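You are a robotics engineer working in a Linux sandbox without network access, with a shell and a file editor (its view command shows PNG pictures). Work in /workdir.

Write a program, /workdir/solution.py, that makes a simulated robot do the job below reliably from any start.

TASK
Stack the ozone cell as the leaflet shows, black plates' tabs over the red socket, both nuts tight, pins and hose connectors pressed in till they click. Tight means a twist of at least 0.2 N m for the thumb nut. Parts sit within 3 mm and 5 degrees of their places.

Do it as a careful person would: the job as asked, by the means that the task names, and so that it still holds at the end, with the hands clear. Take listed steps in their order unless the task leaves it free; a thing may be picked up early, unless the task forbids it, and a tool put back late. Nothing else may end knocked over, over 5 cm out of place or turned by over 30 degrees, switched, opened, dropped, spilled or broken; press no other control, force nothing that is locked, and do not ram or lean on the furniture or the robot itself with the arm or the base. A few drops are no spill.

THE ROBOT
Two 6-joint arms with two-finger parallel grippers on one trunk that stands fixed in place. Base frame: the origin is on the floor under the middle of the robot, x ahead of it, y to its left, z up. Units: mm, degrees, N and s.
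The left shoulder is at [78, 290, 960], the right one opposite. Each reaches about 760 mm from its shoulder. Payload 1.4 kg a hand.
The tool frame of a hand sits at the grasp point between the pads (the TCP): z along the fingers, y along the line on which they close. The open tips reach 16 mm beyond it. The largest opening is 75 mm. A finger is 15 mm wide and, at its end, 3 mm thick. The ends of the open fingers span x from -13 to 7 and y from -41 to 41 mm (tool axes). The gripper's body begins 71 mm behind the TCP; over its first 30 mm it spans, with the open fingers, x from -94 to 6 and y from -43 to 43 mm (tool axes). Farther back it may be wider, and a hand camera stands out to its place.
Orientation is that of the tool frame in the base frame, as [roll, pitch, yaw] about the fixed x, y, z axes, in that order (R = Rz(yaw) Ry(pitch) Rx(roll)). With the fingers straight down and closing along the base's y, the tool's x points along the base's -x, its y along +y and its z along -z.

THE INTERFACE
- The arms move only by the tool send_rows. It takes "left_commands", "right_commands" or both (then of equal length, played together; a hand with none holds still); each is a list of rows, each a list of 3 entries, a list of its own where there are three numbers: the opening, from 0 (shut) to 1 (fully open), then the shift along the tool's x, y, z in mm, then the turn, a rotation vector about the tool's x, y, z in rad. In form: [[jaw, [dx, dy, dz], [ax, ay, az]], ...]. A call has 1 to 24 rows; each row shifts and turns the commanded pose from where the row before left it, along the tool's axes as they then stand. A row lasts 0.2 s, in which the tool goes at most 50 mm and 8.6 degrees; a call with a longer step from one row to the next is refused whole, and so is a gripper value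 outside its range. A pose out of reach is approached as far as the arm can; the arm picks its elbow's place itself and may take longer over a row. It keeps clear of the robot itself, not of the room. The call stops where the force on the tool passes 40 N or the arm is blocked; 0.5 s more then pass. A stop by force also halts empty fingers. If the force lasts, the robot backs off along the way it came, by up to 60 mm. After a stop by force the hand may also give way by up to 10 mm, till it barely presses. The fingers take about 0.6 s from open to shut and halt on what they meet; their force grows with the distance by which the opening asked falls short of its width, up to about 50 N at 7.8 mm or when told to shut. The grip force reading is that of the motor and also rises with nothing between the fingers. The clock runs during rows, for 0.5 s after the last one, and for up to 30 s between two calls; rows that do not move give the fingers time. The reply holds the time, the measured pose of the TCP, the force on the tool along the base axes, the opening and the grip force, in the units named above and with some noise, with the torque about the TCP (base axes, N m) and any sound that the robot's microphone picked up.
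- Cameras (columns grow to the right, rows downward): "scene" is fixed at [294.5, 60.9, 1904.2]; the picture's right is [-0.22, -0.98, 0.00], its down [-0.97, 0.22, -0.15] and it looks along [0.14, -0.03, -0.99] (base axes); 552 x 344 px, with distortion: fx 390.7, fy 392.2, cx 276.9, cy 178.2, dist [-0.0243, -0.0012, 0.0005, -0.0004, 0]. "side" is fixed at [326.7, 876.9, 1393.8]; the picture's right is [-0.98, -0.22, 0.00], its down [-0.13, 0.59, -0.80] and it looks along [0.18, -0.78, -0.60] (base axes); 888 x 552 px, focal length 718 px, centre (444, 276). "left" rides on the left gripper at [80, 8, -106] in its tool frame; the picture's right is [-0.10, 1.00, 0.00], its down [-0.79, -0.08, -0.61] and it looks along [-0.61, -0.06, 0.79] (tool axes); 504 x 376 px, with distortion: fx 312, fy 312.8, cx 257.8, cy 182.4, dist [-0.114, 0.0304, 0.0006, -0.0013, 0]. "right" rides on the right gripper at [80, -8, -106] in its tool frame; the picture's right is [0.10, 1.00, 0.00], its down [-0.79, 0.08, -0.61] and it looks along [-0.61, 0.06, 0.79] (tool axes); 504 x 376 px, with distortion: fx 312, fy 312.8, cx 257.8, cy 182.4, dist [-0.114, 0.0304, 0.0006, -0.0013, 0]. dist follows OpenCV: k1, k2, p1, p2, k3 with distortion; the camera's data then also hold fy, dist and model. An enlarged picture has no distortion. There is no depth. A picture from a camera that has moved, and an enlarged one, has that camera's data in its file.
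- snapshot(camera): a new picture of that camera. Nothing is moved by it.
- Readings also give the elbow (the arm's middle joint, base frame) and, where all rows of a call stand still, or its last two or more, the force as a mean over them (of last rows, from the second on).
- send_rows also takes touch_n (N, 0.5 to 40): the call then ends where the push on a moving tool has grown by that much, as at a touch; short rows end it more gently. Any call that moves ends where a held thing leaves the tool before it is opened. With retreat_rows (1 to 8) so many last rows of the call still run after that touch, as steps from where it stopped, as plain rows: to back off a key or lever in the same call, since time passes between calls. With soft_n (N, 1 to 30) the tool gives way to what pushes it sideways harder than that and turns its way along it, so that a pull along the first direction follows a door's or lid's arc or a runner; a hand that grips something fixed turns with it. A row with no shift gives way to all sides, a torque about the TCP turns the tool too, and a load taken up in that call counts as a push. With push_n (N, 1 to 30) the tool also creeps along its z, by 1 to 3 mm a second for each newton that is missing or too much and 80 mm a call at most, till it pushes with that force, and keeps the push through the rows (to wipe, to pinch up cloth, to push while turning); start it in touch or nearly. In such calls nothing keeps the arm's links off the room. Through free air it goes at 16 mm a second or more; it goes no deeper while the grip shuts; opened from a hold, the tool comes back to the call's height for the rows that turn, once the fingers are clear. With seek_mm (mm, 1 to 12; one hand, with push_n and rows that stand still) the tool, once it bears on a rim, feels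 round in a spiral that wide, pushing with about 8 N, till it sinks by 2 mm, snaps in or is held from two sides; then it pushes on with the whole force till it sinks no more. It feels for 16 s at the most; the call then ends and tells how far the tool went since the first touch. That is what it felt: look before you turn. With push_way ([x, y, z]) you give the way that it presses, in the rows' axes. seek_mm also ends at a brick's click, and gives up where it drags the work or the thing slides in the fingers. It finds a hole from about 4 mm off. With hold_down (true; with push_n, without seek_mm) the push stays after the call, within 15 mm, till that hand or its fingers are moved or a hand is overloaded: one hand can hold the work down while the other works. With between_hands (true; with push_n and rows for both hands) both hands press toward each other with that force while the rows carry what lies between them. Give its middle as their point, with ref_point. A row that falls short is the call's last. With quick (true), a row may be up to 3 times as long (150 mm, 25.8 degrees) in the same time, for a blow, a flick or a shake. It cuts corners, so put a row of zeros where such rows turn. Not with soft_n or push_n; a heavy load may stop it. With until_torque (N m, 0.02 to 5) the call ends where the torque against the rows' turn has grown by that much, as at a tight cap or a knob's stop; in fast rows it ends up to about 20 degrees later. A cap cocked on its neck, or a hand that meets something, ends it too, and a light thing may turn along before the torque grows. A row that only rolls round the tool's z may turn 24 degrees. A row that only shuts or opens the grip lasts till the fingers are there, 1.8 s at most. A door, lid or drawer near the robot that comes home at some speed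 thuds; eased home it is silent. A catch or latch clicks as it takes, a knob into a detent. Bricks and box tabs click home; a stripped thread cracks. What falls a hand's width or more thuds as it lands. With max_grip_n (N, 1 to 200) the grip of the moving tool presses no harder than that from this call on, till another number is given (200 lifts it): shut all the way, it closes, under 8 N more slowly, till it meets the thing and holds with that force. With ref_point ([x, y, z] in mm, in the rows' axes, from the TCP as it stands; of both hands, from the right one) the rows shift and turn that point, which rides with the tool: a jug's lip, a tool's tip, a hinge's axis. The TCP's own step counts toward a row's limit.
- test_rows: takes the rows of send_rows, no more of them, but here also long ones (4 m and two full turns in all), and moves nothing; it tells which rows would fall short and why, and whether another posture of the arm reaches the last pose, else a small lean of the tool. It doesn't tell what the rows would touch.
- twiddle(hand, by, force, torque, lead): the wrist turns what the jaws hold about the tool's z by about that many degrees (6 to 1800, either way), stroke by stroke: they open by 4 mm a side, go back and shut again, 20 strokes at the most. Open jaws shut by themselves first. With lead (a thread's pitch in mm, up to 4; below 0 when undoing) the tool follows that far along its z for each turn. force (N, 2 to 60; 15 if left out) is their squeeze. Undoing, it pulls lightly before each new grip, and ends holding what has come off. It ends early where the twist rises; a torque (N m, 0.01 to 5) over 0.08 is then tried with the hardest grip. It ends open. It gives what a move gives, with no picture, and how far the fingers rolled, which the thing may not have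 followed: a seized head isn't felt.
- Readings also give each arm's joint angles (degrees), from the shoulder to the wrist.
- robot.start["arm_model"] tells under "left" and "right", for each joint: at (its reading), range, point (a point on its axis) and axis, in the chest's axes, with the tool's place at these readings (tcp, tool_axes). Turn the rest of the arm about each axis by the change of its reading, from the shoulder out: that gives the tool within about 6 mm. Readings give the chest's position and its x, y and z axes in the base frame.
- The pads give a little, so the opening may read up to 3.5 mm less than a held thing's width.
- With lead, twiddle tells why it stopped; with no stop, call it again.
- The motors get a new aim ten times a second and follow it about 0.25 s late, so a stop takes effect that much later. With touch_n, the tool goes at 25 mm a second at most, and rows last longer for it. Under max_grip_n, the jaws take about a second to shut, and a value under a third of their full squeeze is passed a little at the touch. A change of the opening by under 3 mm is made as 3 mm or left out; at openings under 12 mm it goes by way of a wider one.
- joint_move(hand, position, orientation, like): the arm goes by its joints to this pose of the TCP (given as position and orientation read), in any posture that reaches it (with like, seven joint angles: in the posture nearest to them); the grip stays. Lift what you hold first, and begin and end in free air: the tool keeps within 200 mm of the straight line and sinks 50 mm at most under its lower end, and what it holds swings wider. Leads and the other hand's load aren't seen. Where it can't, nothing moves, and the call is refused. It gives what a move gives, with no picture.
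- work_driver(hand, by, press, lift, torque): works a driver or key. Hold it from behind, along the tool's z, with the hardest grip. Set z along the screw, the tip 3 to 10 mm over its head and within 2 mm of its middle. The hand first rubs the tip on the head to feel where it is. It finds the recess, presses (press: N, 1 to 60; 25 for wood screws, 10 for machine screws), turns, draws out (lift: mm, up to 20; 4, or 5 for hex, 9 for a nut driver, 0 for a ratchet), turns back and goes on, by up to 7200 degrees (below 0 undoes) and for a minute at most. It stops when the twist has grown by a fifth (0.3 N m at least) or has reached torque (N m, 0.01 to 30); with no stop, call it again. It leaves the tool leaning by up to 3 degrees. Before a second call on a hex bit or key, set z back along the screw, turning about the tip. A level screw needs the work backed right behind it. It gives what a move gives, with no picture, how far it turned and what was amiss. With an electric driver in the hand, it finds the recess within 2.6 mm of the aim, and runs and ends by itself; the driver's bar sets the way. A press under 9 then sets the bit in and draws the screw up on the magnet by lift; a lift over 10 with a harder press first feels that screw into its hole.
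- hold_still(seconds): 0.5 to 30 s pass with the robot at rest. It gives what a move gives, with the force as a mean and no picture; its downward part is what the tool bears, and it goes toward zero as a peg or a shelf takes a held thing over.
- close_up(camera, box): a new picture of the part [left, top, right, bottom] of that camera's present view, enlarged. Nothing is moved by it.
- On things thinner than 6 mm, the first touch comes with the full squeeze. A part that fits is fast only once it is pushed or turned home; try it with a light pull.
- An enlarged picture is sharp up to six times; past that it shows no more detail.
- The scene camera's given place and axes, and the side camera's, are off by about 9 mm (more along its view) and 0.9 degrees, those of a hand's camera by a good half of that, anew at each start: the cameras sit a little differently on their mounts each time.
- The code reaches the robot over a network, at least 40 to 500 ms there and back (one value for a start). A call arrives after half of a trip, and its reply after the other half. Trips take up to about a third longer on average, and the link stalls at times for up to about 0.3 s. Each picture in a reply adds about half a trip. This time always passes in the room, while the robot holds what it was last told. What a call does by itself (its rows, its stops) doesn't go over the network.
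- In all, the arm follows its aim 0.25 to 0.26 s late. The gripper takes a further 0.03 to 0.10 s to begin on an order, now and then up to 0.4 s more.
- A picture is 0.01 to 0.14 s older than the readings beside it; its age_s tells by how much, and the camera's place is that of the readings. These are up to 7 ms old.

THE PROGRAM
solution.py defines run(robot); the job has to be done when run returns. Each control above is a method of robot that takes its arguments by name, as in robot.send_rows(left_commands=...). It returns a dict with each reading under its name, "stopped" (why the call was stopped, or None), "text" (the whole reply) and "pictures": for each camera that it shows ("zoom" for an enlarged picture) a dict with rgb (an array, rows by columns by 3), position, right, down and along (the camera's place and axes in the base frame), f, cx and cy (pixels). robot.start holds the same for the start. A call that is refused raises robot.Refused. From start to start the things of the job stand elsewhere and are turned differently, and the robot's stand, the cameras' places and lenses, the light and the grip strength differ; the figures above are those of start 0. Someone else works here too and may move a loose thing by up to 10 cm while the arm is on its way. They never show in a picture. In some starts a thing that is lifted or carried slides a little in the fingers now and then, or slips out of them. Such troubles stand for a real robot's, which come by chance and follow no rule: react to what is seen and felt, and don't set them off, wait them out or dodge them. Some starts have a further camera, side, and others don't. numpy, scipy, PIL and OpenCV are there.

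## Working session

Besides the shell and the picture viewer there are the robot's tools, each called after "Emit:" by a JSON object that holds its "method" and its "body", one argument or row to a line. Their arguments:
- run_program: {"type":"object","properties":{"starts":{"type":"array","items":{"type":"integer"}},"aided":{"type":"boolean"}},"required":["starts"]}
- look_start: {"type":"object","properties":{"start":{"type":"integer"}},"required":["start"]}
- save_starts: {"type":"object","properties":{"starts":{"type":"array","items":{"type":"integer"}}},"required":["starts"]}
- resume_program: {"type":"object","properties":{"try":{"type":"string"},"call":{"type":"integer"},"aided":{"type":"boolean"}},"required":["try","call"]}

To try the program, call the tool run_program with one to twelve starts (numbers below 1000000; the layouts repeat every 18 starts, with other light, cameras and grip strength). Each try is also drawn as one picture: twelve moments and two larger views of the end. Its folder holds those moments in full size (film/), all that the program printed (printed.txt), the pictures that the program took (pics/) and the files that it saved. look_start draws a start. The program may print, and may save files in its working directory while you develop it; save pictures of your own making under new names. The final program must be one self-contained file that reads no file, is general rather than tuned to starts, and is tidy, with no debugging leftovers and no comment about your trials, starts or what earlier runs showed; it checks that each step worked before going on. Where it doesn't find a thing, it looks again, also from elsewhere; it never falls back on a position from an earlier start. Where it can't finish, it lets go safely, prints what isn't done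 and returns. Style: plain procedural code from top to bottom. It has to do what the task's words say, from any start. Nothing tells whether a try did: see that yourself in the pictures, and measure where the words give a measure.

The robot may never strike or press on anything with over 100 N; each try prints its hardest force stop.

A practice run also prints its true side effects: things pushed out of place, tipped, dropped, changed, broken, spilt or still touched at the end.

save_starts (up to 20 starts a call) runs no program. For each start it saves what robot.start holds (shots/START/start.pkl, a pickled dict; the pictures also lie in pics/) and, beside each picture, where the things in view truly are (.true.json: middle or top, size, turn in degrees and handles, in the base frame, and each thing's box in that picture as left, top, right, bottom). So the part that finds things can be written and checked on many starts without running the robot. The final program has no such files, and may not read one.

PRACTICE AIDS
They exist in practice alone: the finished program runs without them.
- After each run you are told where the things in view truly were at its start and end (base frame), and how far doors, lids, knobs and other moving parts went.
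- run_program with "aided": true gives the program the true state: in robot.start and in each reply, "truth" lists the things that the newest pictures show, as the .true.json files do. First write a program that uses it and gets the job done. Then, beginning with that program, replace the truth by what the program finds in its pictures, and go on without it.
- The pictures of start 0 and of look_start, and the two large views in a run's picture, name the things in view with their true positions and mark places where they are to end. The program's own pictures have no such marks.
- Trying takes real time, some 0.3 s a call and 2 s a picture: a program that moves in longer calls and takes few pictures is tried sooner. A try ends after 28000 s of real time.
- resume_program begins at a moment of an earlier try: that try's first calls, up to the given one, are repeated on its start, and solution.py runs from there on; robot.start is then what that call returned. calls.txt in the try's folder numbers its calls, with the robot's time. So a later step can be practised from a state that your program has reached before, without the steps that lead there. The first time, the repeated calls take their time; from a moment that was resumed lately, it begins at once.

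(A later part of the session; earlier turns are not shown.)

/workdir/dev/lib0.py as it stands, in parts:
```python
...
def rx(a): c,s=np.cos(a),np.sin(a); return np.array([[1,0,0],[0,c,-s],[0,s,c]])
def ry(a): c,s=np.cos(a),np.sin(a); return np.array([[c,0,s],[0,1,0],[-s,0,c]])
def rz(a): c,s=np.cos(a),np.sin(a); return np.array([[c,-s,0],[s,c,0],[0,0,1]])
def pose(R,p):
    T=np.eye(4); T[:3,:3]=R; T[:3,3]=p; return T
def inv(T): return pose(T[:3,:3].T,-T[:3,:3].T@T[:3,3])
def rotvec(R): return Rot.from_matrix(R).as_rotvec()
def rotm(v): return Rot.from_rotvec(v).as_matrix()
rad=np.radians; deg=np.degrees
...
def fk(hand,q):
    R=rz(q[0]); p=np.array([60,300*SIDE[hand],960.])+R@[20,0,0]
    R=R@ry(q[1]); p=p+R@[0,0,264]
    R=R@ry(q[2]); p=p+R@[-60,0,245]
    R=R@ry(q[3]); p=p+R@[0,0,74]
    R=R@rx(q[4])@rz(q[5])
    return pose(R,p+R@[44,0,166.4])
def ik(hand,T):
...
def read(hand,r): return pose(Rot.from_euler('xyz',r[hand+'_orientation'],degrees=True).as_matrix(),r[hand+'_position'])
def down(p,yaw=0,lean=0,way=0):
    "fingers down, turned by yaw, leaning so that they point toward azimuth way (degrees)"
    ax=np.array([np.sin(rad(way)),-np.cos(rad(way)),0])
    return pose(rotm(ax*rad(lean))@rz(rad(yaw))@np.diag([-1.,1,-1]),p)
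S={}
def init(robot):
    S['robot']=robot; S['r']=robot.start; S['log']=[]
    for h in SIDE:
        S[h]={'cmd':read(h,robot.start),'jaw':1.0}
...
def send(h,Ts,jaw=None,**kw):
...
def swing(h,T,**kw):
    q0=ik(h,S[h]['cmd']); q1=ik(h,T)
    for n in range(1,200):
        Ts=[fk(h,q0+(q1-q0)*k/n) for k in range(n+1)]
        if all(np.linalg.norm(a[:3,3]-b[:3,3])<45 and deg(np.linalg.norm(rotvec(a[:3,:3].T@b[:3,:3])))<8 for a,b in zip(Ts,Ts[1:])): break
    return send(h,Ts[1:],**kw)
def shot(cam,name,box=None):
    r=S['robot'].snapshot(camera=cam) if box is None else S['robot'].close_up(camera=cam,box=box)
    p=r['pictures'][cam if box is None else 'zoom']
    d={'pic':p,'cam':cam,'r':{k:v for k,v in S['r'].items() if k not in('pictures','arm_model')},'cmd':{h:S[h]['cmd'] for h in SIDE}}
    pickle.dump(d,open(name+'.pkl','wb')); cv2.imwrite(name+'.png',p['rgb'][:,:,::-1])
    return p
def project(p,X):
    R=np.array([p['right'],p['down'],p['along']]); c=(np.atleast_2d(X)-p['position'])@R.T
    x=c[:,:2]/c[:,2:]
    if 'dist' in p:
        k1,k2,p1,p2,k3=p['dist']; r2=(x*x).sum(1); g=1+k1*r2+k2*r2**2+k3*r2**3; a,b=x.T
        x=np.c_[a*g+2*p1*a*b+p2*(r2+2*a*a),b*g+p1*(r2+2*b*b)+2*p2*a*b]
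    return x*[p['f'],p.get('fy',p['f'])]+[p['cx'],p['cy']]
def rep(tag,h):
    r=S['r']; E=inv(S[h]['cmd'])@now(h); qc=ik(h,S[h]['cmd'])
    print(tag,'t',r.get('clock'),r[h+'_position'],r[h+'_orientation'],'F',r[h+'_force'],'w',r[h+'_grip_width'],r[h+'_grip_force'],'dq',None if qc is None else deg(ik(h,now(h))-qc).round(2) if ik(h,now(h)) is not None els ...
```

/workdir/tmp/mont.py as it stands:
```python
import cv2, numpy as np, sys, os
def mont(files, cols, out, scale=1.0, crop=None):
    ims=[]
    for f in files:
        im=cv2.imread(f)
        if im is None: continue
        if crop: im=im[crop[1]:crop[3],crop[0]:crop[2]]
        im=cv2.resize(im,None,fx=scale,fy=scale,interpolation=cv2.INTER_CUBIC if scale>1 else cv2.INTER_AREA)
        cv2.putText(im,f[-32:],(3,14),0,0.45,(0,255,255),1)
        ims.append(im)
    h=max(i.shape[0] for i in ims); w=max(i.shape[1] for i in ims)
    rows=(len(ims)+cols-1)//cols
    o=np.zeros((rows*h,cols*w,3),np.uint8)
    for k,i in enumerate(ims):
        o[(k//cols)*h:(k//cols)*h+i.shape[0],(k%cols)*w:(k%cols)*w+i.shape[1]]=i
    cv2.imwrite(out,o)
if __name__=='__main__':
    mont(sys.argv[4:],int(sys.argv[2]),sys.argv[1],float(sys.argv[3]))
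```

View /workdir/tmp/m1.png

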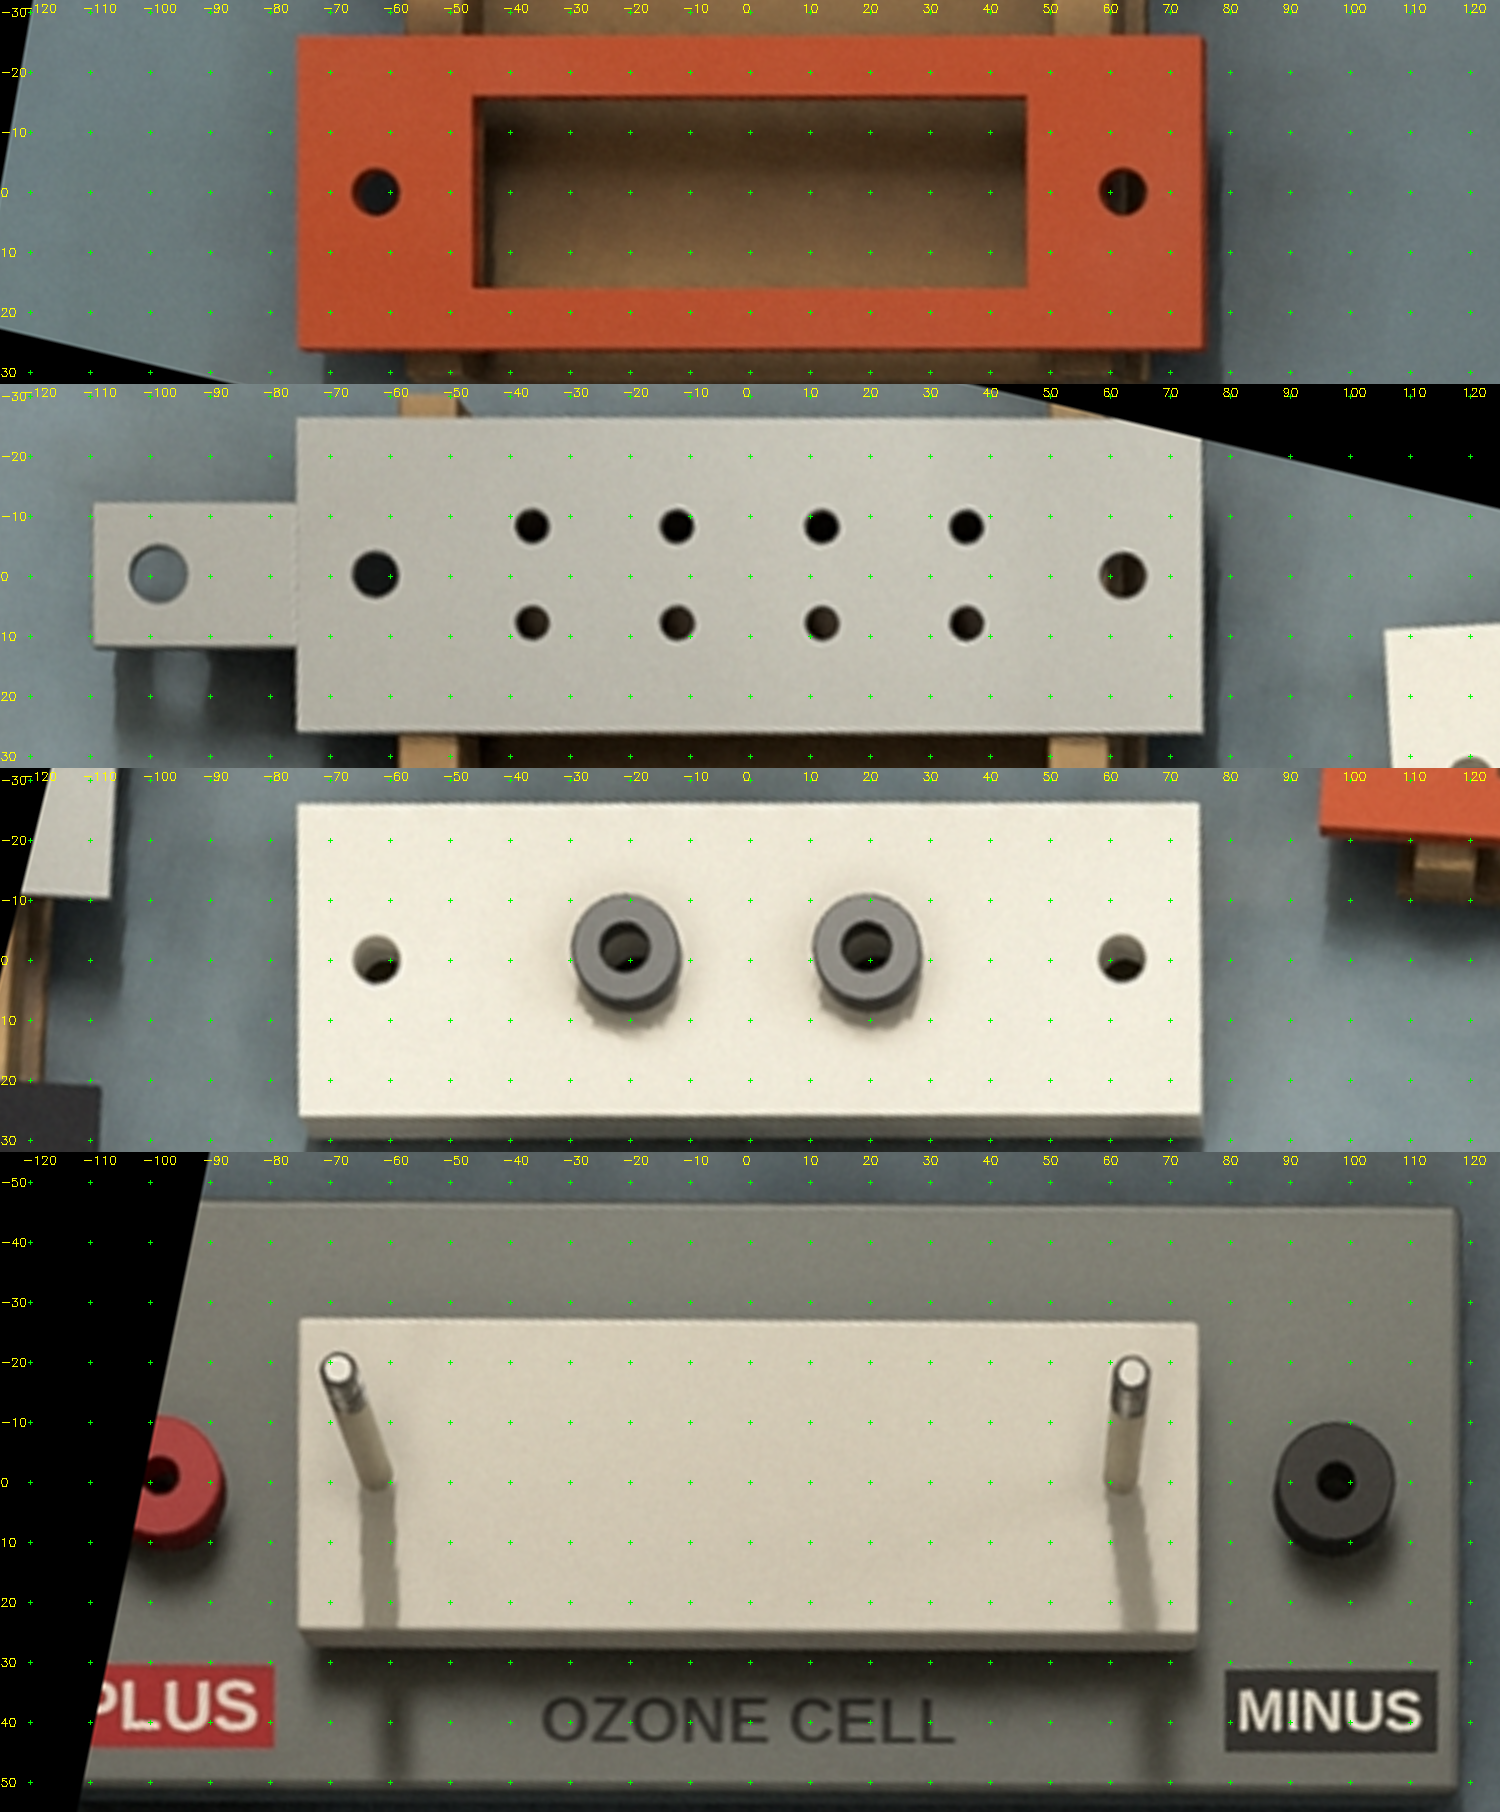

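```bash
cd /workdir
cat > dev/vis0.py <<'E'
def box(x0,x1,y0,y1,z0,z1,foot=True): return ('box',np.array([x0,y0,z0],float),np.array([x1,y1,z1],float),foot)
def rod(x,y,r,z0,z1,foot=True): return ('rod',x,y,r,z0,z1,foot)
def ring(x,y,r,z): return ('ring',x,y,r,z)
def mark(x0,x1,y0,y1,z): return ('mark',x0,x1,y0,y1,z)
def seg(a,b,step):
    a,b=np.array(a,float),np.array(b,float); L=np.linalg.norm(b-a); n=max(1,int(L/step))
    return a+np.outer((np.arange(n)+.5)/n,b-a),np.tile((b-a)/L,(n,1))
def arc(x,y,r,z,step):
    n=max(12,int(2*np.pi*r/step*1.5)); a=np.arange(n)*2*np.pi/n
    return np.c_[x+r*np.cos(a),y+r*np.sin(a),np.full(n,z)],np.c_[-np.sin(a),np.cos(a),0*a]
def hidden(solids,eye,P,grow=-0.3):
    d=P-eye; out=np.zeros(len(P),bool); end=1-0.6/np.linalg.norm(d,axis=1)
    d=np.where(np.abs(d)<1e-9,1e-9,d)
    for s in solids:
        if s[0]=='box':
            a,b=(s[1]-grow-eye)/d,(s[2]+grow-eye)/d; t0,t1=np.minimum(a,b).max(1),np.maximum(a,b).min(1)
        elif s[0]=='rod':
            o=eye[:2]-s[1:3]; A=(d[:,:2]**2).sum(1); B=d[:,:2]@o; D=B*B-A*(o@o-(s[3]+grow)**2); q=np.sqrt(np.maximum(D,0))
            a,b=(s[4]-grow-eye[2])/d[:,2],(s[5]+grow-eye[2])/d[:,2]
            t0,t1=np.maximum((-B-q)/A,np.minimum(a,b)),np.minimum((-B+q)/A,np.maximum(a,b))
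        else: continue
        out|=(t0<t1)&(t0<end)&(t1>0)
    return out
def outline(solids,eye,step):
    E=[]
    for k,s in enumerate(solids):
        e=[]
        if s[0]=='box':
            (x0,y0,z0),(x1,y1,z1)=s[1],s[2]; c=[(x0,y0),(x1,y0),(x1,y1),(x0,y1)]; seen=[eye[1]<y0,eye[0]>x1,eye[1]>y1,eye[0]<x0]
            for i in range(4):
                a,b=c[i],c[(i+1)%4]; e.append(seg((*a,z1),(*b,z1),step))
                if seen[i] and s[3]: e.append(seg((*a,z0),(*b,z0),step))
                if (seen[i] or seen[i-1]) and z1-z0>6: e.append(seg((*a,z0),(*a,z1),step))
        elif s[0]=='mark':
            _,x0,x1,y0,y1,z=s; c=[(x0,y0,z),(x1,y0,z),(x1,y1,z),(x0,y1,z)]
            e+=[seg(c[i],c[(i+1)%4],step) for i in range(4)]
        elif s[0]=='ring': e.append(arc(*s[1:],step))
        else:
            _,x,y,r,z0,z1,foot=s; o=eye[:2]-[x,y]; D=np.linalg.norm(o)
            for z,cap in ((z1,eye[2]>z1),(z0,eye[2]<z0)):
                if z==z0 and not foot: continue
                P,t=arc(x,y,r,z,step); m=cap|(((eye[:2]-P[:,:2])*(P[:,:2]-[x,y])).sum(1)>0); e.append((P[m],t[m]))
            if D>r*1.05:
                for a in np.arctan2(o[1],o[0])+np.array([1,-1])*np.arccos(r/D):
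                    c=(x+r*np.cos(a),y+r*np.sin(a)); e.append(seg((*c,z0),(*c,z1),step))
        E+=[(P,t,np.full(len(P),k)) for P,t in e]
    P,t,k=(np.concatenate(a) for a in zip(*E)); m=~hidden(solids,eye,P)
    return P[m],t[m],k[m]
def cam_pose(p): return pose(np.array([p['right'],p['down'],p['along']]).T,p['position'])
def pix(p,c):
    x=c[...,:2]/np.maximum(c[...,2:],1e-3)
    if 'dist' in p:
        k1,k2,p1,p2,k3=p['dist']; a,b=x[...,0],x[...,1]; r2=a*a+b*b; g=1+k1*r2+k2*r2**2+k3*r2**3
        x=np.stack([a*g+2*p1*a*b+p2*(r2+2*a*a),b*g+p1*(r2+2*b*b)+2*p2*a*b],-1)
    return x*[p['f'],p.get('fy',p['f'])]+[p['cx']-.5,p['cy']-.5]
def apply(T,P): return P@T[:3,:3].T+T[:3,3]
def prepare(p):
    im=cv2.GaussianBlur(np.sqrt(p['rgb'].astype(np.float32)+8)*16,(0,0),0.8)
    p['gx']=cv2.Sobel(im,cv2.CV_32F,1,0,scale=1/8); p['gy']=cv2.Sobel(im,cv2.CV_32F,0,1,scale=1/8)
    p['free']=np.ones(im.shape[:2],np.uint8); return p
def sample(im,uv):
    uv=uv.astype(np.float32); return cv2.remap(im,uv[...,0],uv[...,1],cv2.INTER_LINEAR,borderMode=cv2.BORDER_CONSTANT)
def visible(p,solids,T,step):
    P,t,k=outline(solids,inv(T)[:3,3],step); c=apply(T,P); uv=pix(p,c); d=pix(p,c+0.1*t@T[:3,:3].T)-uv
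    n=np.c_[d[:,1],-d[:,0]]; n/=np.linalg.norm(n,axis=1,keepdims=True)+1e-9
    H,W=p['free'].shape; m=(c[:,2]>20)&(uv[:,0]>2)&(uv[:,0]<W-3)&(uv[:,1]>2)&(uv[:,1]<H-3)
    m[m]=p['free'][uv[m,1].round().astype(int),uv[m,0].round().astype(int)]>0
    return P[m],uv[m],n[m],k[m]
def match(p,uv,n,reach):
    s=np.arange(-reach-1,reach+1.01,0.5); X=uv[:,None]+s[None,:,None]*n[:,None]
    gx,gy=sample(p['gx'],X),sample(p['gy'],X); a,b=n[:,0,None,None],n[:,1,None,None]
    g=np.linalg.norm(gx*a+gy*b,axis=2); g=g*(g>1.5*np.linalg.norm(gx*b-gy*a,axis=2))
    peak=(g[:,1:-1]>=g[:,:-2])&(g[:,1:-1]>g[:,2:])&(g[:,1:-1]>2.0)
    sc=peak*np.sqrt(g[:,1:-1])*np.exp(-.5*(s[1:-1]/(0.6*reach))**2); j=sc.argmax(1)+1; i=np.arange(len(uv))
    l,c,r=g[i,j-1],g[i,j],g[i,j+1]; off=s[j]+0.25*np.clip((l-r)/np.minimum(l-2*c+r,-1e-6),-1,1)
    return off,np.where(sc.max(1)>0,np.minimum(1,c/8),0)
def moved(T,x): return T@pose(rotm(x[3:]),x[:3])
def twist(D): return np.r_[D[:3,3],rotvec(D[:3,:3])]
def fit(p,solids,T,sigma=(20,20,20,.2,.2,.2),reaches=(6,4,3,2,1.5,1.5),T0=None):
    T0=T if T0 is None else T0; W=np.diag(1/np.square(sigma))
    for reach in reaches:
        P,uv,n,k=visible(p,solids,T,max(0.6,4*np.linalg.norm(T[:3,3])/p['f']))
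        if len(P)<8: return T,0,W
        off,w0=match(p,uv,n,reach); goal=(uv*n).sum(1)+off
        for _ in range(3):
            u=(pix(p,apply(T,P))*n).sum(1); r=goal-u
            J=np.array([((pix(p,apply(moved(T,e),P))*n).sum(1)-u)/e.sum() for e in np.diag([.01]*3+[1e-4]*3)]).T
            w=w0/(1+(r/(0.3*reach))**2)**2; H=(J.T*w)@J
            T=moved(T,np.linalg.solve(H+W,(J.T*w)@r-W@twist(inv(T0)@T)))
    return T,float(((np.abs(r)<1)&(w0>0.25)).mean()),H
def responses(p,blur):
    if ('resp',blur) not in p:
        out=[]
        for a in np.arange(8)*np.pi/8:
            g=np.linalg.norm(p['gx']*np.cos(a)+p['gy']*np.sin(a),axis=2); h=np.linalg.norm(p['gy']*np.cos(a)-p['gx']*np.sin(a),axis=2)
            g=np.maximum(g-h,0); g=(g/(g+5)*p['free']).astype(np.float32)
            out.append(cv2.GaussianBlur(cv2.dilate(g,np.ones((2*blur-1,2*blur-1),np.uint8)),(0,0),0.6*blur))
        p['resp',blur]=np.array(out)
    return p['resp',blur]
def search(p,solids,T,span,turn,blur=2):
    R=responses(p,blur); H,W=R.shape[1:]; mm=np.linalg.norm(T[:3,3])/p['f']; best=(-1,T)
    g=np.arange(-span,span+.01,mm*blur*1.2); G=np.array(np.meshgrid(g,g,[0])).reshape(3,-1).T
    for a in np.arange(-turn,turn+.01,2.0) if turn else [0]:
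        Ta=T@pose(rz(rad(a)),[0,0,0]); P,uv,n,k=visible(p,solids,Ta,max(1,8*mm))
        if len(P)<8: continue
        b=np.round(np.arctan2(n[:,1],n[:,0])*8/np.pi).astype(int)%8
        U=pix(p,apply(Ta,P)[None]+(G@T[:3,:3].T)[:,None]).round().astype(int)
        sc=R[b[None],U[...,1].clip(0,H-1),U[...,0].clip(0,W-1)].mean(1); i=sc.argmax()
        if sc[i]>best[0]: best=(sc[i],T@pose(rz(rad(a)),G[i]))
    return best[1],best[0]
GASKET=[box(-75,75,-26,26,0,5),mark(-46,46,-16,16,5),ring(62,0,4,5),ring(-62,0,4,5)]
PLATE=[box(-75,75,-26,26,0,2),box(74,109,-12,12,0,2),ring(62,0,4,2),ring(-62,0,4,2),ring(98,0,5,2)]+[ring(x,y,3,2) for x in(-36,-12,12,36) for y in(-8,8)]
END=[box(-75,75,-26,26,0,12),ring(62,0,4,12),ring(-62,0,4,12)]+[s for x in(-20,20) for s in(rod(x,0,9,12,18),ring(x,0,4.3,18))]
def base_model(t=10,h=25,st=90,so=22,L=119,Wd=49):
    return [box(-L,L,-Wd,Wd,0,t),box(-75,75,-26,26,t,h)]+[s for x in(-1,1) for s in(rod(62*x,0,3,h,st),rod(98*x,0,10,t,so),ring(98*x,0,3.2,so),mark(98*x-18,98*x+18,29,43,t))]
def draw(p,items,k=2):
    im=cv2.resize(p['rgb'][:,:,::-1],None,fx=k,fy=k,interpolation=cv2.INTER_CUBIC)
    for solids,T,col in items:
        P,uv,n,_=visible(p,solids,T,max(0.6,4*np.linalg.norm(T[:3,3])/p['f']))
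        for u in (uv+.5)*k-.5: cv2.circle(im,(int(u[0]*16),int(u[1]*16)),12,col,-1,cv2.LINE_AA,4)
    return im
E
cat > dev/t1.py <<'E'
exec(open('dev/lib0.py').read()); exec(open('dev/vis0.py').read())
def at(x,y,z,yaw): return pose(rz(rad(yaw)),[x,y,z])
OB={'g1':(GASKET,at(444,368,757,91)),'g2':(GASKET,at(527,369,757,91)),'a1':(PLATE,at(610.3,370,757,91)),'c1':(PLATE,at(693.3,371,757,91)),
'g3':(GASKET,at(400,-180,757,90)),'g4':(GASKET,at(483,-180,757,90)),'c2':(PLATE,at(566,-180,757,90)),'a2':(PLATE,at(649,-180,757,90)),'g5':(GASKET,at(717,22,757,90)),'e':(END,at(667,190,740,94)),
'b':(base_model(),at(550,90,740,90))}
if __name__=='__main__':
  for name in ['l00','l01','l02','l05','l11','l12','r06','r08']:
    d=pickle.load(open(f'runs/005_start0/{name}.pkl','rb')); p=prepare(d['pic']); C=cam_pose(p)
    cv2.imwrite(f'tmp/o_{name}.png',draw(p,[(m,inv(C)@T,(0,255,0)) for m,T in OB.values()],1))
E
python3 dev/t1.py; python3 tmp/mont.py tmp/m1.png 4 1 tmp/o_*.png
```

```text
(no output)
```

View /workdir/tmp/m1.png

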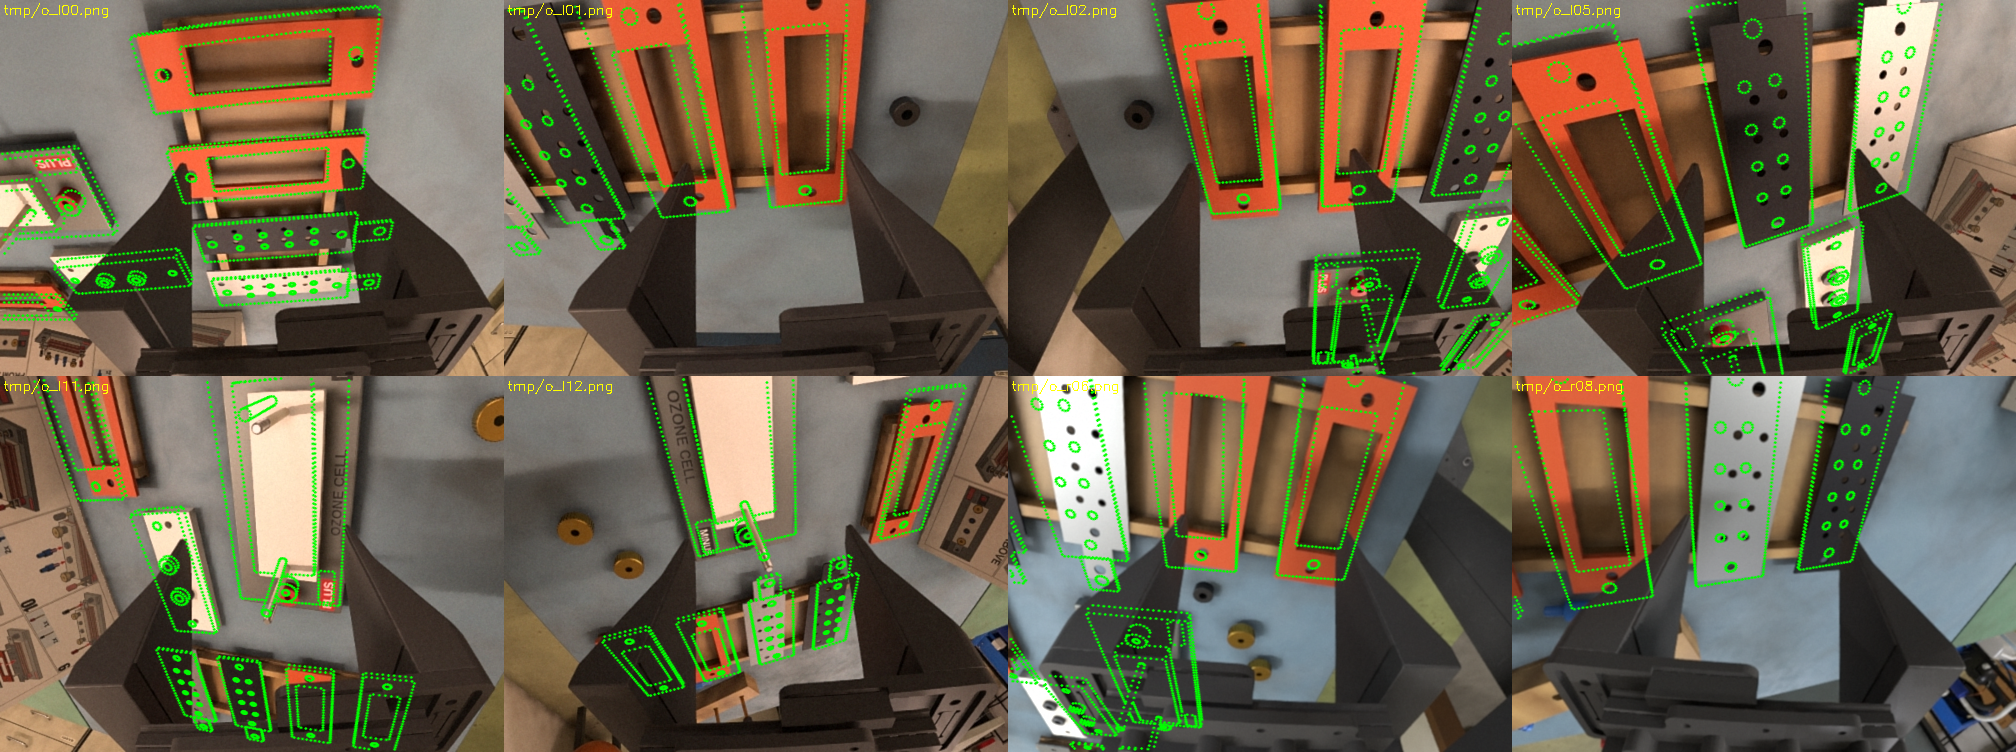

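```bash
cd /workdir; cat > dev/t2.py <<'E'
exec(open('dev/t1.py').read().split("if __name__")[0])
import glob
def tomodel(solids,T):
    return solids,T
poly={'left':[(186,155),(197,160),(197,345),(270,340),(270,305),(348,305),(335,145),(352,143),(450,250),(500,305),(500,376),(100,376),(58,312),(100,250)],
'right':[(176,133),(185,140),(170,283),(250,285),(250,320),(322,322),(324,148),(340,148),(420,235),(456,290),(410,376),(50,376),(26,290),(70,235)]}
out={}
for f in sorted(glob.glob('runs/005_start0/[lr][0-9]*.pkl')):
    d=pickle.load(open(f,'rb')); p=prepare(d['pic']); C=cam_pose(p); name=f[-7:-4]
    cv2.fillPoly(p['free'],[np.array(poly[d['cam']])],0)
    items=[]; 
    # nearest object first
    sc=[]
    for k,(m,T) in OB.items():
        P,uv,n,_=visible(p,m,inv(C)@T,2); sc.append((len(P)/np.linalg.norm((inv(C)@T)[:3,3])**2*(0.1 if k=='b' else 1),k))
    sc.sort(reverse=True); k=sc[0][1]; m,T=OB[k]
    T1,s=search(p,m,inv(C)@T,20,4,3); T2,q,H=fit(p,m,T1,sigma=(20,20,20,.1,.1,.1),reaches=(8,6,6,4,3,2,1.5,1.5))
    C2=T@inv(T2); res={}
    for _,kk in sc:
        m,T=OB[kk]; Tc=inv(C2)@T
        if len(visible(p,m,Tc,2)[0])<100: continue
        Ta,s=search(p,m,Tc,8,2,2); Tb,q,H=fit(p,m,Ta,sigma=(20,20,20,.03,.03,.1)); res[kk]=(Tb,q,H)
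        items.append((m,Tb,(0,255,0) if q>.6 else (0,0,255)))
    E=inv(C)@C2; print(name,k,twist(E)[:3].round(1),deg(twist(E)[3:]).round(2),{a:round(b[1],2) for a,b in res.items()})
    out[name]=dict(hand=d['cam'],r=d['r'],res=res,C=C,cmd=d['cmd'])
    cv2.imwrite(f'tmp/o_{name}.png',draw(p,items,1))
pickle.dump(out,open('tmp/fits.pkl','wb'))
E
time python3 dev/t2.py; python3 tmp/mont.py tmp/m1.png 4 1 tmp/o_{l00,l01,l04,l05,l11,l12,r06,r08}.png
```

```text
l00 g1 [-7.9 -9.1 -6.6] [-2.43  2.11 -1.74] {'g1': 0.93, 'g2': 0.97, 'a1': 0.67, 'c1': 0.88, 'g5': 0.96, 'e': 0.8, 'b': 0.72}
l01 g2 [-4.  -2.4 -6.3] [-0.6  -0.47 -3.62] {'g2': 0.89, 'g1': 1.0, 'a1': 0.76, 'c1': 0.66}
l02 g1 [-13.9  -4.1  -8.9] [ 0.37  3.48 -1.01] {'g1': 0.95, 'g2': 0.84, 'a1': 0.72, 'e': 0.87, 'b': 0.64}
l03 c1 [-12.9  -1.   -7.4] [-1.31  2.74 -1.32] {'c1': 0.77, 'a1': 0.89, 'e': 0.83}
l04 a1 [-5.5 -2.1 -9.1] [-0.83 -0.39 -3.23] {'a1': 0.88, 'g2': 0.99, 'c1': 0.73}
l05 a1 [-12.3  -0.  -12.8] [ 1.02  3.12 -1.26] {'a1': 0.88, 'g2': 0.93, 'c1': 0.71, 'e': 0.87, 'g1': 0.98, 'b': 0.84}
l06 g1 [ -7.7 -10.8  -1.6] [-2.84  1.91 -1.72] {'g1': 0.91, 'g2': 0.95, 'a1': 0.7, 'g5': 0.92, 'b': 0.71}
l07 g1 [-5.9 -6.5 -5.9] [-1.8   0.64 -3.2 ] {'g1': 0.96, 'g2': 0.94, 'a1': 0.78, 'c1': 0.92}
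l08 g1 [-11.9  -7.3  -8.1] [-1.07  3.46 -0.4 ] {'g1': 0.96, 'g2': 0.95, 'a1': 0.75, 'e': 0.56, 'c1': 0.89, 'g3': 0.69, 'b': 0.71, 'g5': 0.38}
l09 g2 [-6.8 -7.2 -8. ] [-2.27  2.09 -1.83] {'g2': 0.99, 'a1': 0.68, 'c1': 0.84, 'e': 0.83, 'g5': 0.93, 'b': 0.73}
l10 e [-10.4  -4.6  -6.6] [-1.61  1.5  -1.86] {'e': 0.91, 'g5': 0.96, 'a2': 0.69, 'c2': 0.81, 'b': 0.79}
l11 g5 [ -5.   -1.7 -14. ] [-0.21  0.17 -2.76] {'g5': 0.98, 'e': 0.94, 'a1': 0.9, 'b': 0.78, 'c1': 0.84, 'g2': 0.85}
l12 g5 [-13.2   0.   -8.5] [ 0.44  3.13 -0.83] {'g5': 0.96, 'c2': 0.95, 'a2': 0.83, 'g4': 0.96, 'b': 0.83}
l13 e [-13.8  -1.3  -8.5] [-1.32  1.79 -1.55] {'e': 0.76, 'g5': 0.87, 'a2': 0.67, 'c2': 0.77, 'b': 0.59}
l14 e [-9.5 -3.1 -8.9] [-1.92  2.03 -1.61] {'e': 0.97, 'g5': 0.96, 'c1': 0.82}
r00 g4 [-47.6   5.3 -25.2] [-2.8  10.77  1.23] {'g4': 0.45, 'c2': 0.26, 'a2': 0.26, 'b': 0.22, 'e': 0.17, 'g1': 0.01}
r01 e [ 10.2   7.  -25.8] [ 1.88 -0.07 -1.12] {'e': 0.31, 'g1': 0.31, 'g5': 0.29, 'c2': 0.29, 'b': 0.24, 'a2': 0.29, 'c1': 0.49}
r02 g4 [ -5.7  19.2 -11.2] [ 4.75  2.68 -5.96] {'g4': 0.86, 'c2': 0.76, 'a2': 0.72, 'g5': 0.85}
r03 g4 [ 26.9 -39.2 -42.1] [-6.26 -5.1  -3.89] {'g4': 0.61, 'c2': 0.26, 'g3': 0.74, 'a2': 0.27, 'g5': 0.18}
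r04 g4 [ 2.3 -4.4  7.1] [-0.85  1.44  1.22] {'g4': 0.37, 'a2': 0.25, 'c2': 0.32, 'g5': 0.28}
r05 a2 [-20.7  -7.6  -5.5] [0.24 1.84 0.08] {'a2': 0.34, 'c2': 0.3, 'g5': 0.43}
r06 g3 [-15.3  10.5  -9.7] [ 2.72  3.73 -4.52] {'g3': 0.88, 'g4': 1.0, 'c2': 0.64}
r07 g4 [ -8.6  -7.6 -10.4] [-2.36  2.58 -6.18] {'g4': 0.84, 'g3': 0.93, 'c2': 0.64, 'a2': 0.69}
r08 c2 [ -8.3 -14.3  -8.8] [-2.86  1.99 -6.26] {'c2': 0.78, 'g4': 0.95, 'a2': 0.7}
real	0m7.379s
user	0m7.373s
sys	0m0.191s
```

View /workdir/tmp/m1.png

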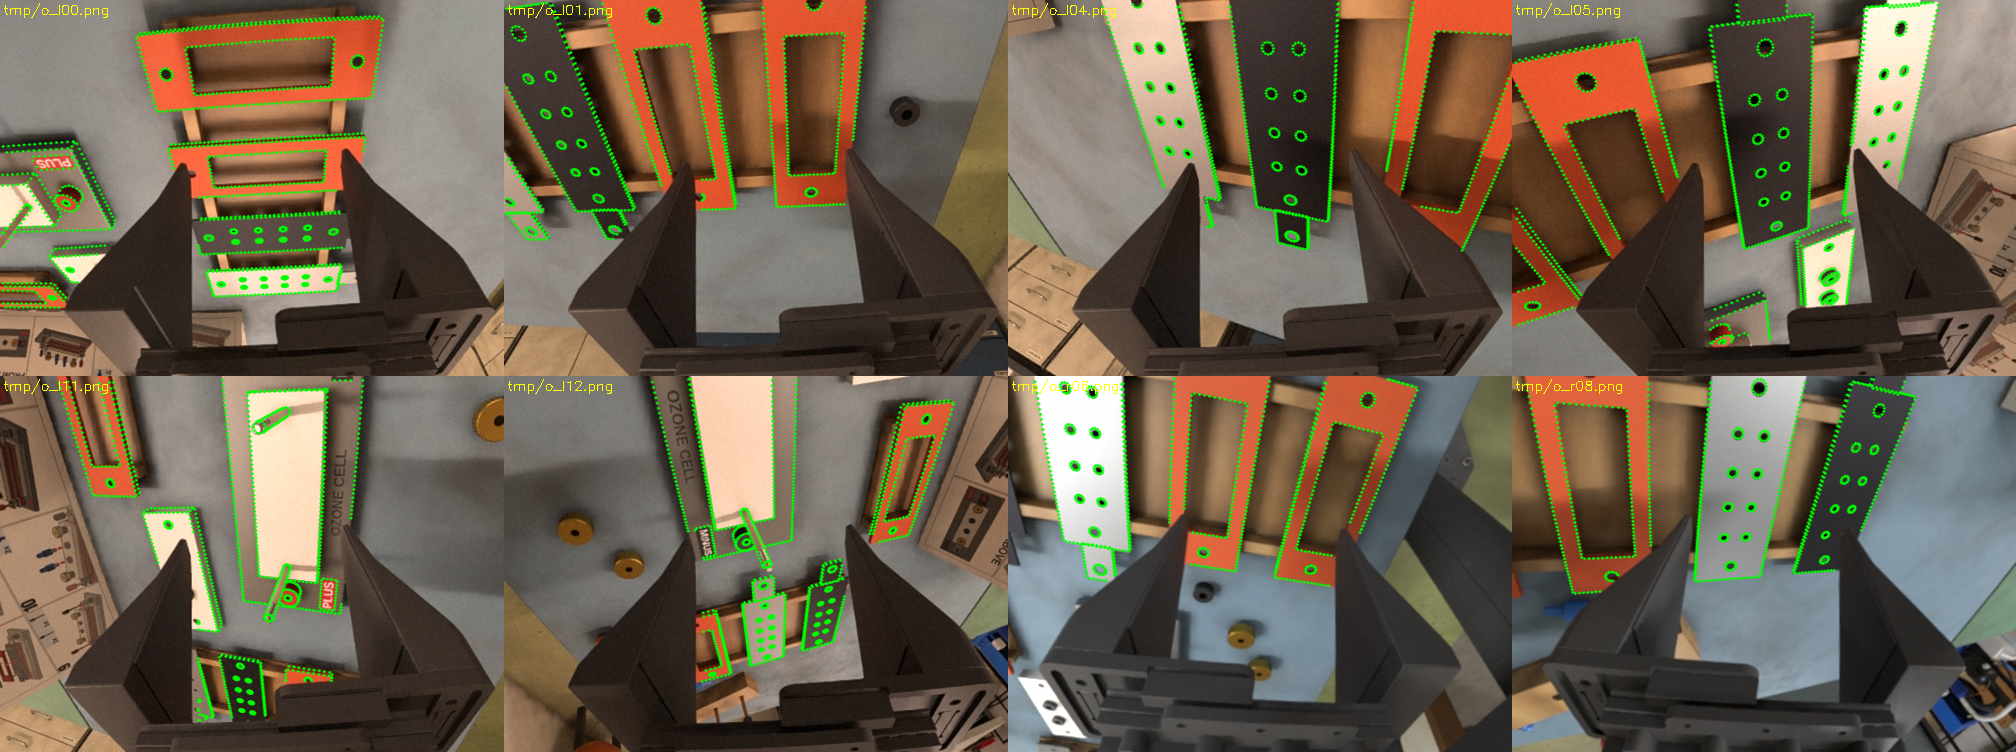

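```bash
cd /workdir; cat > dev/t3.py <<'E'
exec(open('dev/t1.py').read().split("if __name__")[0])
from scipy.optimize import least_squares
F=pickle.load(open('tmp/fits.pkl','rb'))
N=[n for n in F if n[0]=='l']
M=np.mean([inv(read('left',F[n]['r']))@F[n]['C'] for n in N],0); u,_,v=np.linalg.svd(M[:3,:3]); M[:3,:3]=u@v; print(M.round(4))
keys=[k for k in OB if k!='b']
def grav(q):
    # rough gravity torques
    out=np.zeros(6)
    def U(q):
        R=rz(q[0]); p=R@[20,0,0]; R=R@ry(q[1]); e=1.2*(p+R@[0,0,132])[2]; p=p+R@[0,0,264]; R=R@ry(q[2]); e+=1.0*(p+R@[-50,0,122])[2]; p=p+R@[-60,0,245]
        R=R@ry(q[3]); e+=0.45*(p+R@[0,0,50])[2]; p=p+R@[0,0,74]; R=R@rx(q[4]); e+=0.4*(p+R@[0,0,20])[2]; R=R@rz(q[5]); return 9.81e-3*(e+0.6*(p+R@[10,0,80])[2])
    return np.array([-(U(q+1e-4*e)-U(q-1e-4*e))/2e-4 for e in np.eye(6)])
def model(x,n,mode):
    q=ik('left',read('left',F[n]['r'])); lag=q-ik('left',F[n]['cmd']['left'])
    g=grav(q); dq=x[:6]+(x[12:18]*g if 'g' in mode else 0)+(x[18:24]*np.tanh(g/0.05) if 'b' in mode else 0)+(x[24:30]*np.sign(lag) if 'd' in mode else 0)
    return moved(fk('left',q+rad(dq))@M,np.r_[x[6:9],rad(x[9:12])])
def res(x,mode,show=False):
    o=[x[:6]/3,x[6:9]/5,x[9:12]/.5,x[12:30]/1]; ob=x[30:].reshape(-1,3); o.append((ob/[.4,.4,.4]).ravel())
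    for n in N:
        C=model(x,n,mode); rr=[]
        for k,(Tb,q,H) in F[n]['res'].items():
            if k=='b' or q<.65: continue
            a=ob[keys.index(k)]; T=OB[k][1]@pose(rz(rad(a[2])),[a[0],a[1],0])
            e=twist(inv(Tb)@inv(C)@T); L=np.linalg.cholesky(np.linalg.inv(np.linalg.inv(H/20+1e-6*np.eye(6))+np.diag([.3,.3,.3,.003,.003,.002])**2)).T; o.append(L@e); rr.append((k,e))
        if show: print(n,grav(ik('left',read('left',F[n]['r']))).round(2),rr[0][0],rr[0][1][:3].round(1),deg(rr[0][1][3:]).round(2))
    return np.concatenate(o)
for mode in ['','g','gb','gbd']:
    r=least_squares(res,np.zeros(30+3*len(keys)),args=(mode,),loss='soft_l1'); print(mode,r.cost,len(r.fun)); print(r.x[:30].reshape(-1,6).round(2))
    if mode in('','gbd'): res(r.x,mode,True)
E
time python3 dev/t3.py
```

```text
[[-9.650000e-02 -7.872000e-01 -6.091000e-01  7.958120e+01]
 [ 9.953000e-01 -7.600000e-02 -5.950000e-02  7.867600e+00]
 [ 5.000000e-04 -6.120000e-01  7.909000e-01 -1.070215e+02]
 [ 0.000000e+00  0.000000e+00  0.000000e+00  1.000000e+00]]
 148.0536341512452 438
[[  0.22  -0.69   1.76  -2.56   0.05  -2.22]
 [ -3.6   -0.75 -11.23   0.04   0.03   0.04]
 [  0.    -0.    -0.     0.     0.     0.  ]
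 [ -0.    -0.    -0.     0.     0.    -0.  ]
 [  0.    -0.    -0.    -0.     0.    -0.  ]]
l00 [-0.000e+00  1.037e+01  4.740e+00 -6.000e-02  1.000e-02  0.000e+00] g1 [-1.2  0.2 -1.6] [-0.98 -0.12 -0.14]
l01 [-0.    9.71  4.55 -0.03 -0.06 -0.  ] g2 [ 0.5  0.  -0.7] [-1.27 -0.05 -0.03]
l02 [-0.    9.36  4.51 -0.01  0.06  0.  ] g1 [ 0.2  0.6 -1.8] [-0.69 -0.06  0.35]
l03 [-0.   12.45  5.56  0.69 -0.02 -0.  ] c1 [-2.4 -0.2  0.9] [ 0.02 -0.48  0.61]
l04 [-0.   11.64  5.14  0.47 -0.1   0.02] a1 [-0.6  0.2 -1.4] [-0.83 -0.19  0.03]
l05 [-0.   11.26  5.07  0.49  0.04 -0.02] a1 [0.7 0.7 0.5] [-0.25 -0.41  0.59]
l06 [-0.    9.83  4.39 -0.45  0.03  0.  ] g1 [-0.4 -1.5 -3.7] [-1.55  0.05 -0.2 ]
l07 [-0.    8.35  4.51 -0.02  0.06 -0.01] g1 [ 0.4 -0.5 -0.5] [-0.92  0.33 -0.12]
l08 [-0.    8.25  4.45 -0.08 -0.04  0.01] g1 [ 1.  -0.7  0. ] [-1.05 -0.48  0.22]
l09 [-0.000e+00  1.094e+01  4.990e+00  2.000e-01 -1.000e-02  0.000e+00] g2 [ 1.4 -0.5 -0.6] [-0.88  0.03  0.1 ]
l10 [-0.000e+00  1.124e+01  5.430e+00  5.600e-01 -3.000e-02  1.000e-02] e [-2.1  1.1  0.1] [-0.28 -0.28 -0.01]
l11 [-0.000e+00  1.069e+01  5.210e+00  3.900e-01 -6.000e-02  1.000e-02] g5 [-2.   5.2  3.3] [ 0.17 -0.52  0.25]
l12 [-0.000e+00  1.154e+01  5.230e+00  3.700e-01  6.000e-02 -1.000e-02] g5 [2.6 2.5 0.4] [-0.6  -0.83  0.64]
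l13 [-0.    9.45  5.18  1.   -0.02  0.02] e [-2.8  0.5  2.6] [ 0.05 -0.57  0.29]
l14 [-0.000e+00  1.218e+01  5.620e+00  8.300e-01 -1.000e-02  1.000e-02] e [ 1.6 -0.4  1.3] [-0.55 -0.32  0.53]
g 123.91028069984426 438
[[ 0.25 -3.47  2.49 -2.43  0.05 -2.07]
 [-3.66 -4.9  -4.39  0.24  0.01  0.03]
 [ 0.    0.12  0.02  0.87 -1.07  0.66]
 [ 0.    0.    0.    0.    0.    0.  ]
 [ 0.   -0.    0.    0.   -0.    0.  ]]
gb 115.25533158163412 438
[[ 0.24 -2.95  2.23 -2.32  0.05 -2.1 ]
 [-3.6  -5.26 -4.4   0.22  0.01  0.02]
 [ 0.    0.09  0.02  0.49 -0.06  0.03]
 [ 0.   -0.24  0.2   0.19 -0.05  0.77]
 [-0.    0.   -0.   -0.    0.    0.  ]]
gbd 98.18399464227531 438
[[ 0.19 -2.6   0.99 -2.64 -0.07 -2.15]
 [-3.22 -4.12 -5.39  0.32 -0.13 -0.09]
 [ 0.    0.06  0.34  0.28  0.1   0.02]
 [ 0.   -0.22  0.11  0.11  0.18  0.52]
 [ 0.08  0.09 -0.02 -0.08 -0.07  0.05]]
l00 [-0.000e+00  1.037e+01  4.740e+00 -6.000e-02  1.000e-02  0.000e+00] g1 [-0.5  0.5 -1.7] [-0.54 -0.03 -0.12]
l01 [-0.    9.71  4.55 -0.03 -0.06 -0.  ] g2 [ 0.3 -0.2 -0.6] [-0.54  0.15  0.04]
l02 [-0.    9.36  4.51 -0.01  0.06  0.  ] g1 [ 0.1  0.7 -0.8] [-0.09  0.33  0.3 ]
l03 [-0.   12.45  5.56  0.69 -0.02 -0.  ] c1 [-1.  -0.3  0.4] [-0.34 -0.47  0.6 ]
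l04 [-0.   11.64  5.14  0.47 -0.1   0.02] a1 [ 0.1  0.1 -0.6] [-0.56 -0.12  0.25]
l05 [-0.   11.26  5.07  0.49  0.04 -0.02] a1 [0.3 0.2 1.1] [-0.24 -0.12  0.06]
l06 [-0.    9.83  4.39 -0.45  0.03  0.  ] g1 [ 0.5 -2.3 -2.8] [-0.99  0.07 -0.11]
l07 [-0.    8.35  4.51 -0.02  0.06 -0.01] g1 [-0.6 -0.2  0.4] [-0.17  0.18 -0.25]
l08 [-0.    8.25  4.45 -0.08 -0.04  0.01] g1 [ 1.5 -0.1 -0.2] [-0.4  -0.03  0.2 ]
l09 [-0.000e+00  1.094e+01  4.990e+00  2.000e-01 -1.000e-02  0.000e+00] g2 [ 0.6 -1.1 -1.2] [-0.84  0.14  0.01]
l10 [-0.000e+00  1.124e+01  5.430e+00  5.600e-01 -3.000e-02  1.000e-02] e [-3.7  1.3  1.2] [-0.37 -0.12 -0.03]
l11 [-0.000e+00  1.069e+01  5.210e+00  3.900e-01 -6.000e-02  1.000e-02] g5 [-1.4  3.5  3.4] [ 0.54 -0.6   0.51]
l12 [-0.000e+00  1.154e+01  5.230e+00  3.700e-01  6.000e-02 -1.000e-02] g5 [ 0.7  1.9 -0.1] [-0.58 -0.63  0.41]
l13 [-0.    9.45  5.18  1.   -0.02  0.02] e [-1.1  1.9  2.3] [ 0.03 -0.47  0.55]
l14 [-0.000e+00  1.218e+01  5.620e+00  8.300e-01 -1.000e-02  1.000e-02] e [ 1.9 -0.3  0.6] [-0.87 -0.2   0.54]
real	1m1.873s
user	1m8.557s
sys	0m0.043s
```

```bash
cd /workdir
cat > dev/e3.py <<'E'
def run(robot):
    init(robot); h='left'
    T=down([480,370,840],-80,0,0); swing(h,down([400,370,900],-80)); swing(h,T); q0=ik(h,T); log=[]
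    for j in range(6):
        st=rad([0.05,0.08,0.08,0.1,0.1,0.15][j]); q=q0.copy()
        for d in [1]*28+[-1]*44+[1]*16:
            q[j]+=d*st; r=send(h,[fk(h,q)]); log.append((j,q.copy(),read(h,r),r[h+'_force'],r[h+'_moment']))
    pickle.dump(log,open('ramp.pkl','wb'))
    for j in range(6):
        for s in (1,-1):
            q=q0.copy(); q[j]+=s*rad(3); swing(h,fk(h,q)); swing(h,T); rep('b%d%d'%(j,s),h); shot(h,'b%d_%d'%(j,s>0))
    shot(h,'bz',[126,20,378,208])
    swing(h,down([400,370,900],-80)); swing(h,down([400,560,900],30)); swing(h,down([400,560,800],30))
    for w in (75,52,26,12,0):
        send(h,[S[h]['cmd']]*2,jaw=w/75); rep('w',h); shot(h,'f%02d'%w)
    shot(h,'fz00',[200,120,330,220])
    send(h,[S[h]['cmd']]*2,jaw=1); shot(h,'fz75a',[130,120,260,220]); shot(h,'fz75b',[300,120,430,220])
    sd=robot.start['pictures']['side']
    for n,yaw in (('a',0),('b',90),('c',-60)):
        swing(h,down([450,380,900],yaw)); 
        u,v=project(sd,[450,380,960])[0]; shot('side','side_'+n,[int(u-190),int(v-120),int(u+190),int(v+120)])
E
cat dev/lib0.py dev/e3.py > solution.py
```

```text
(no output)
```

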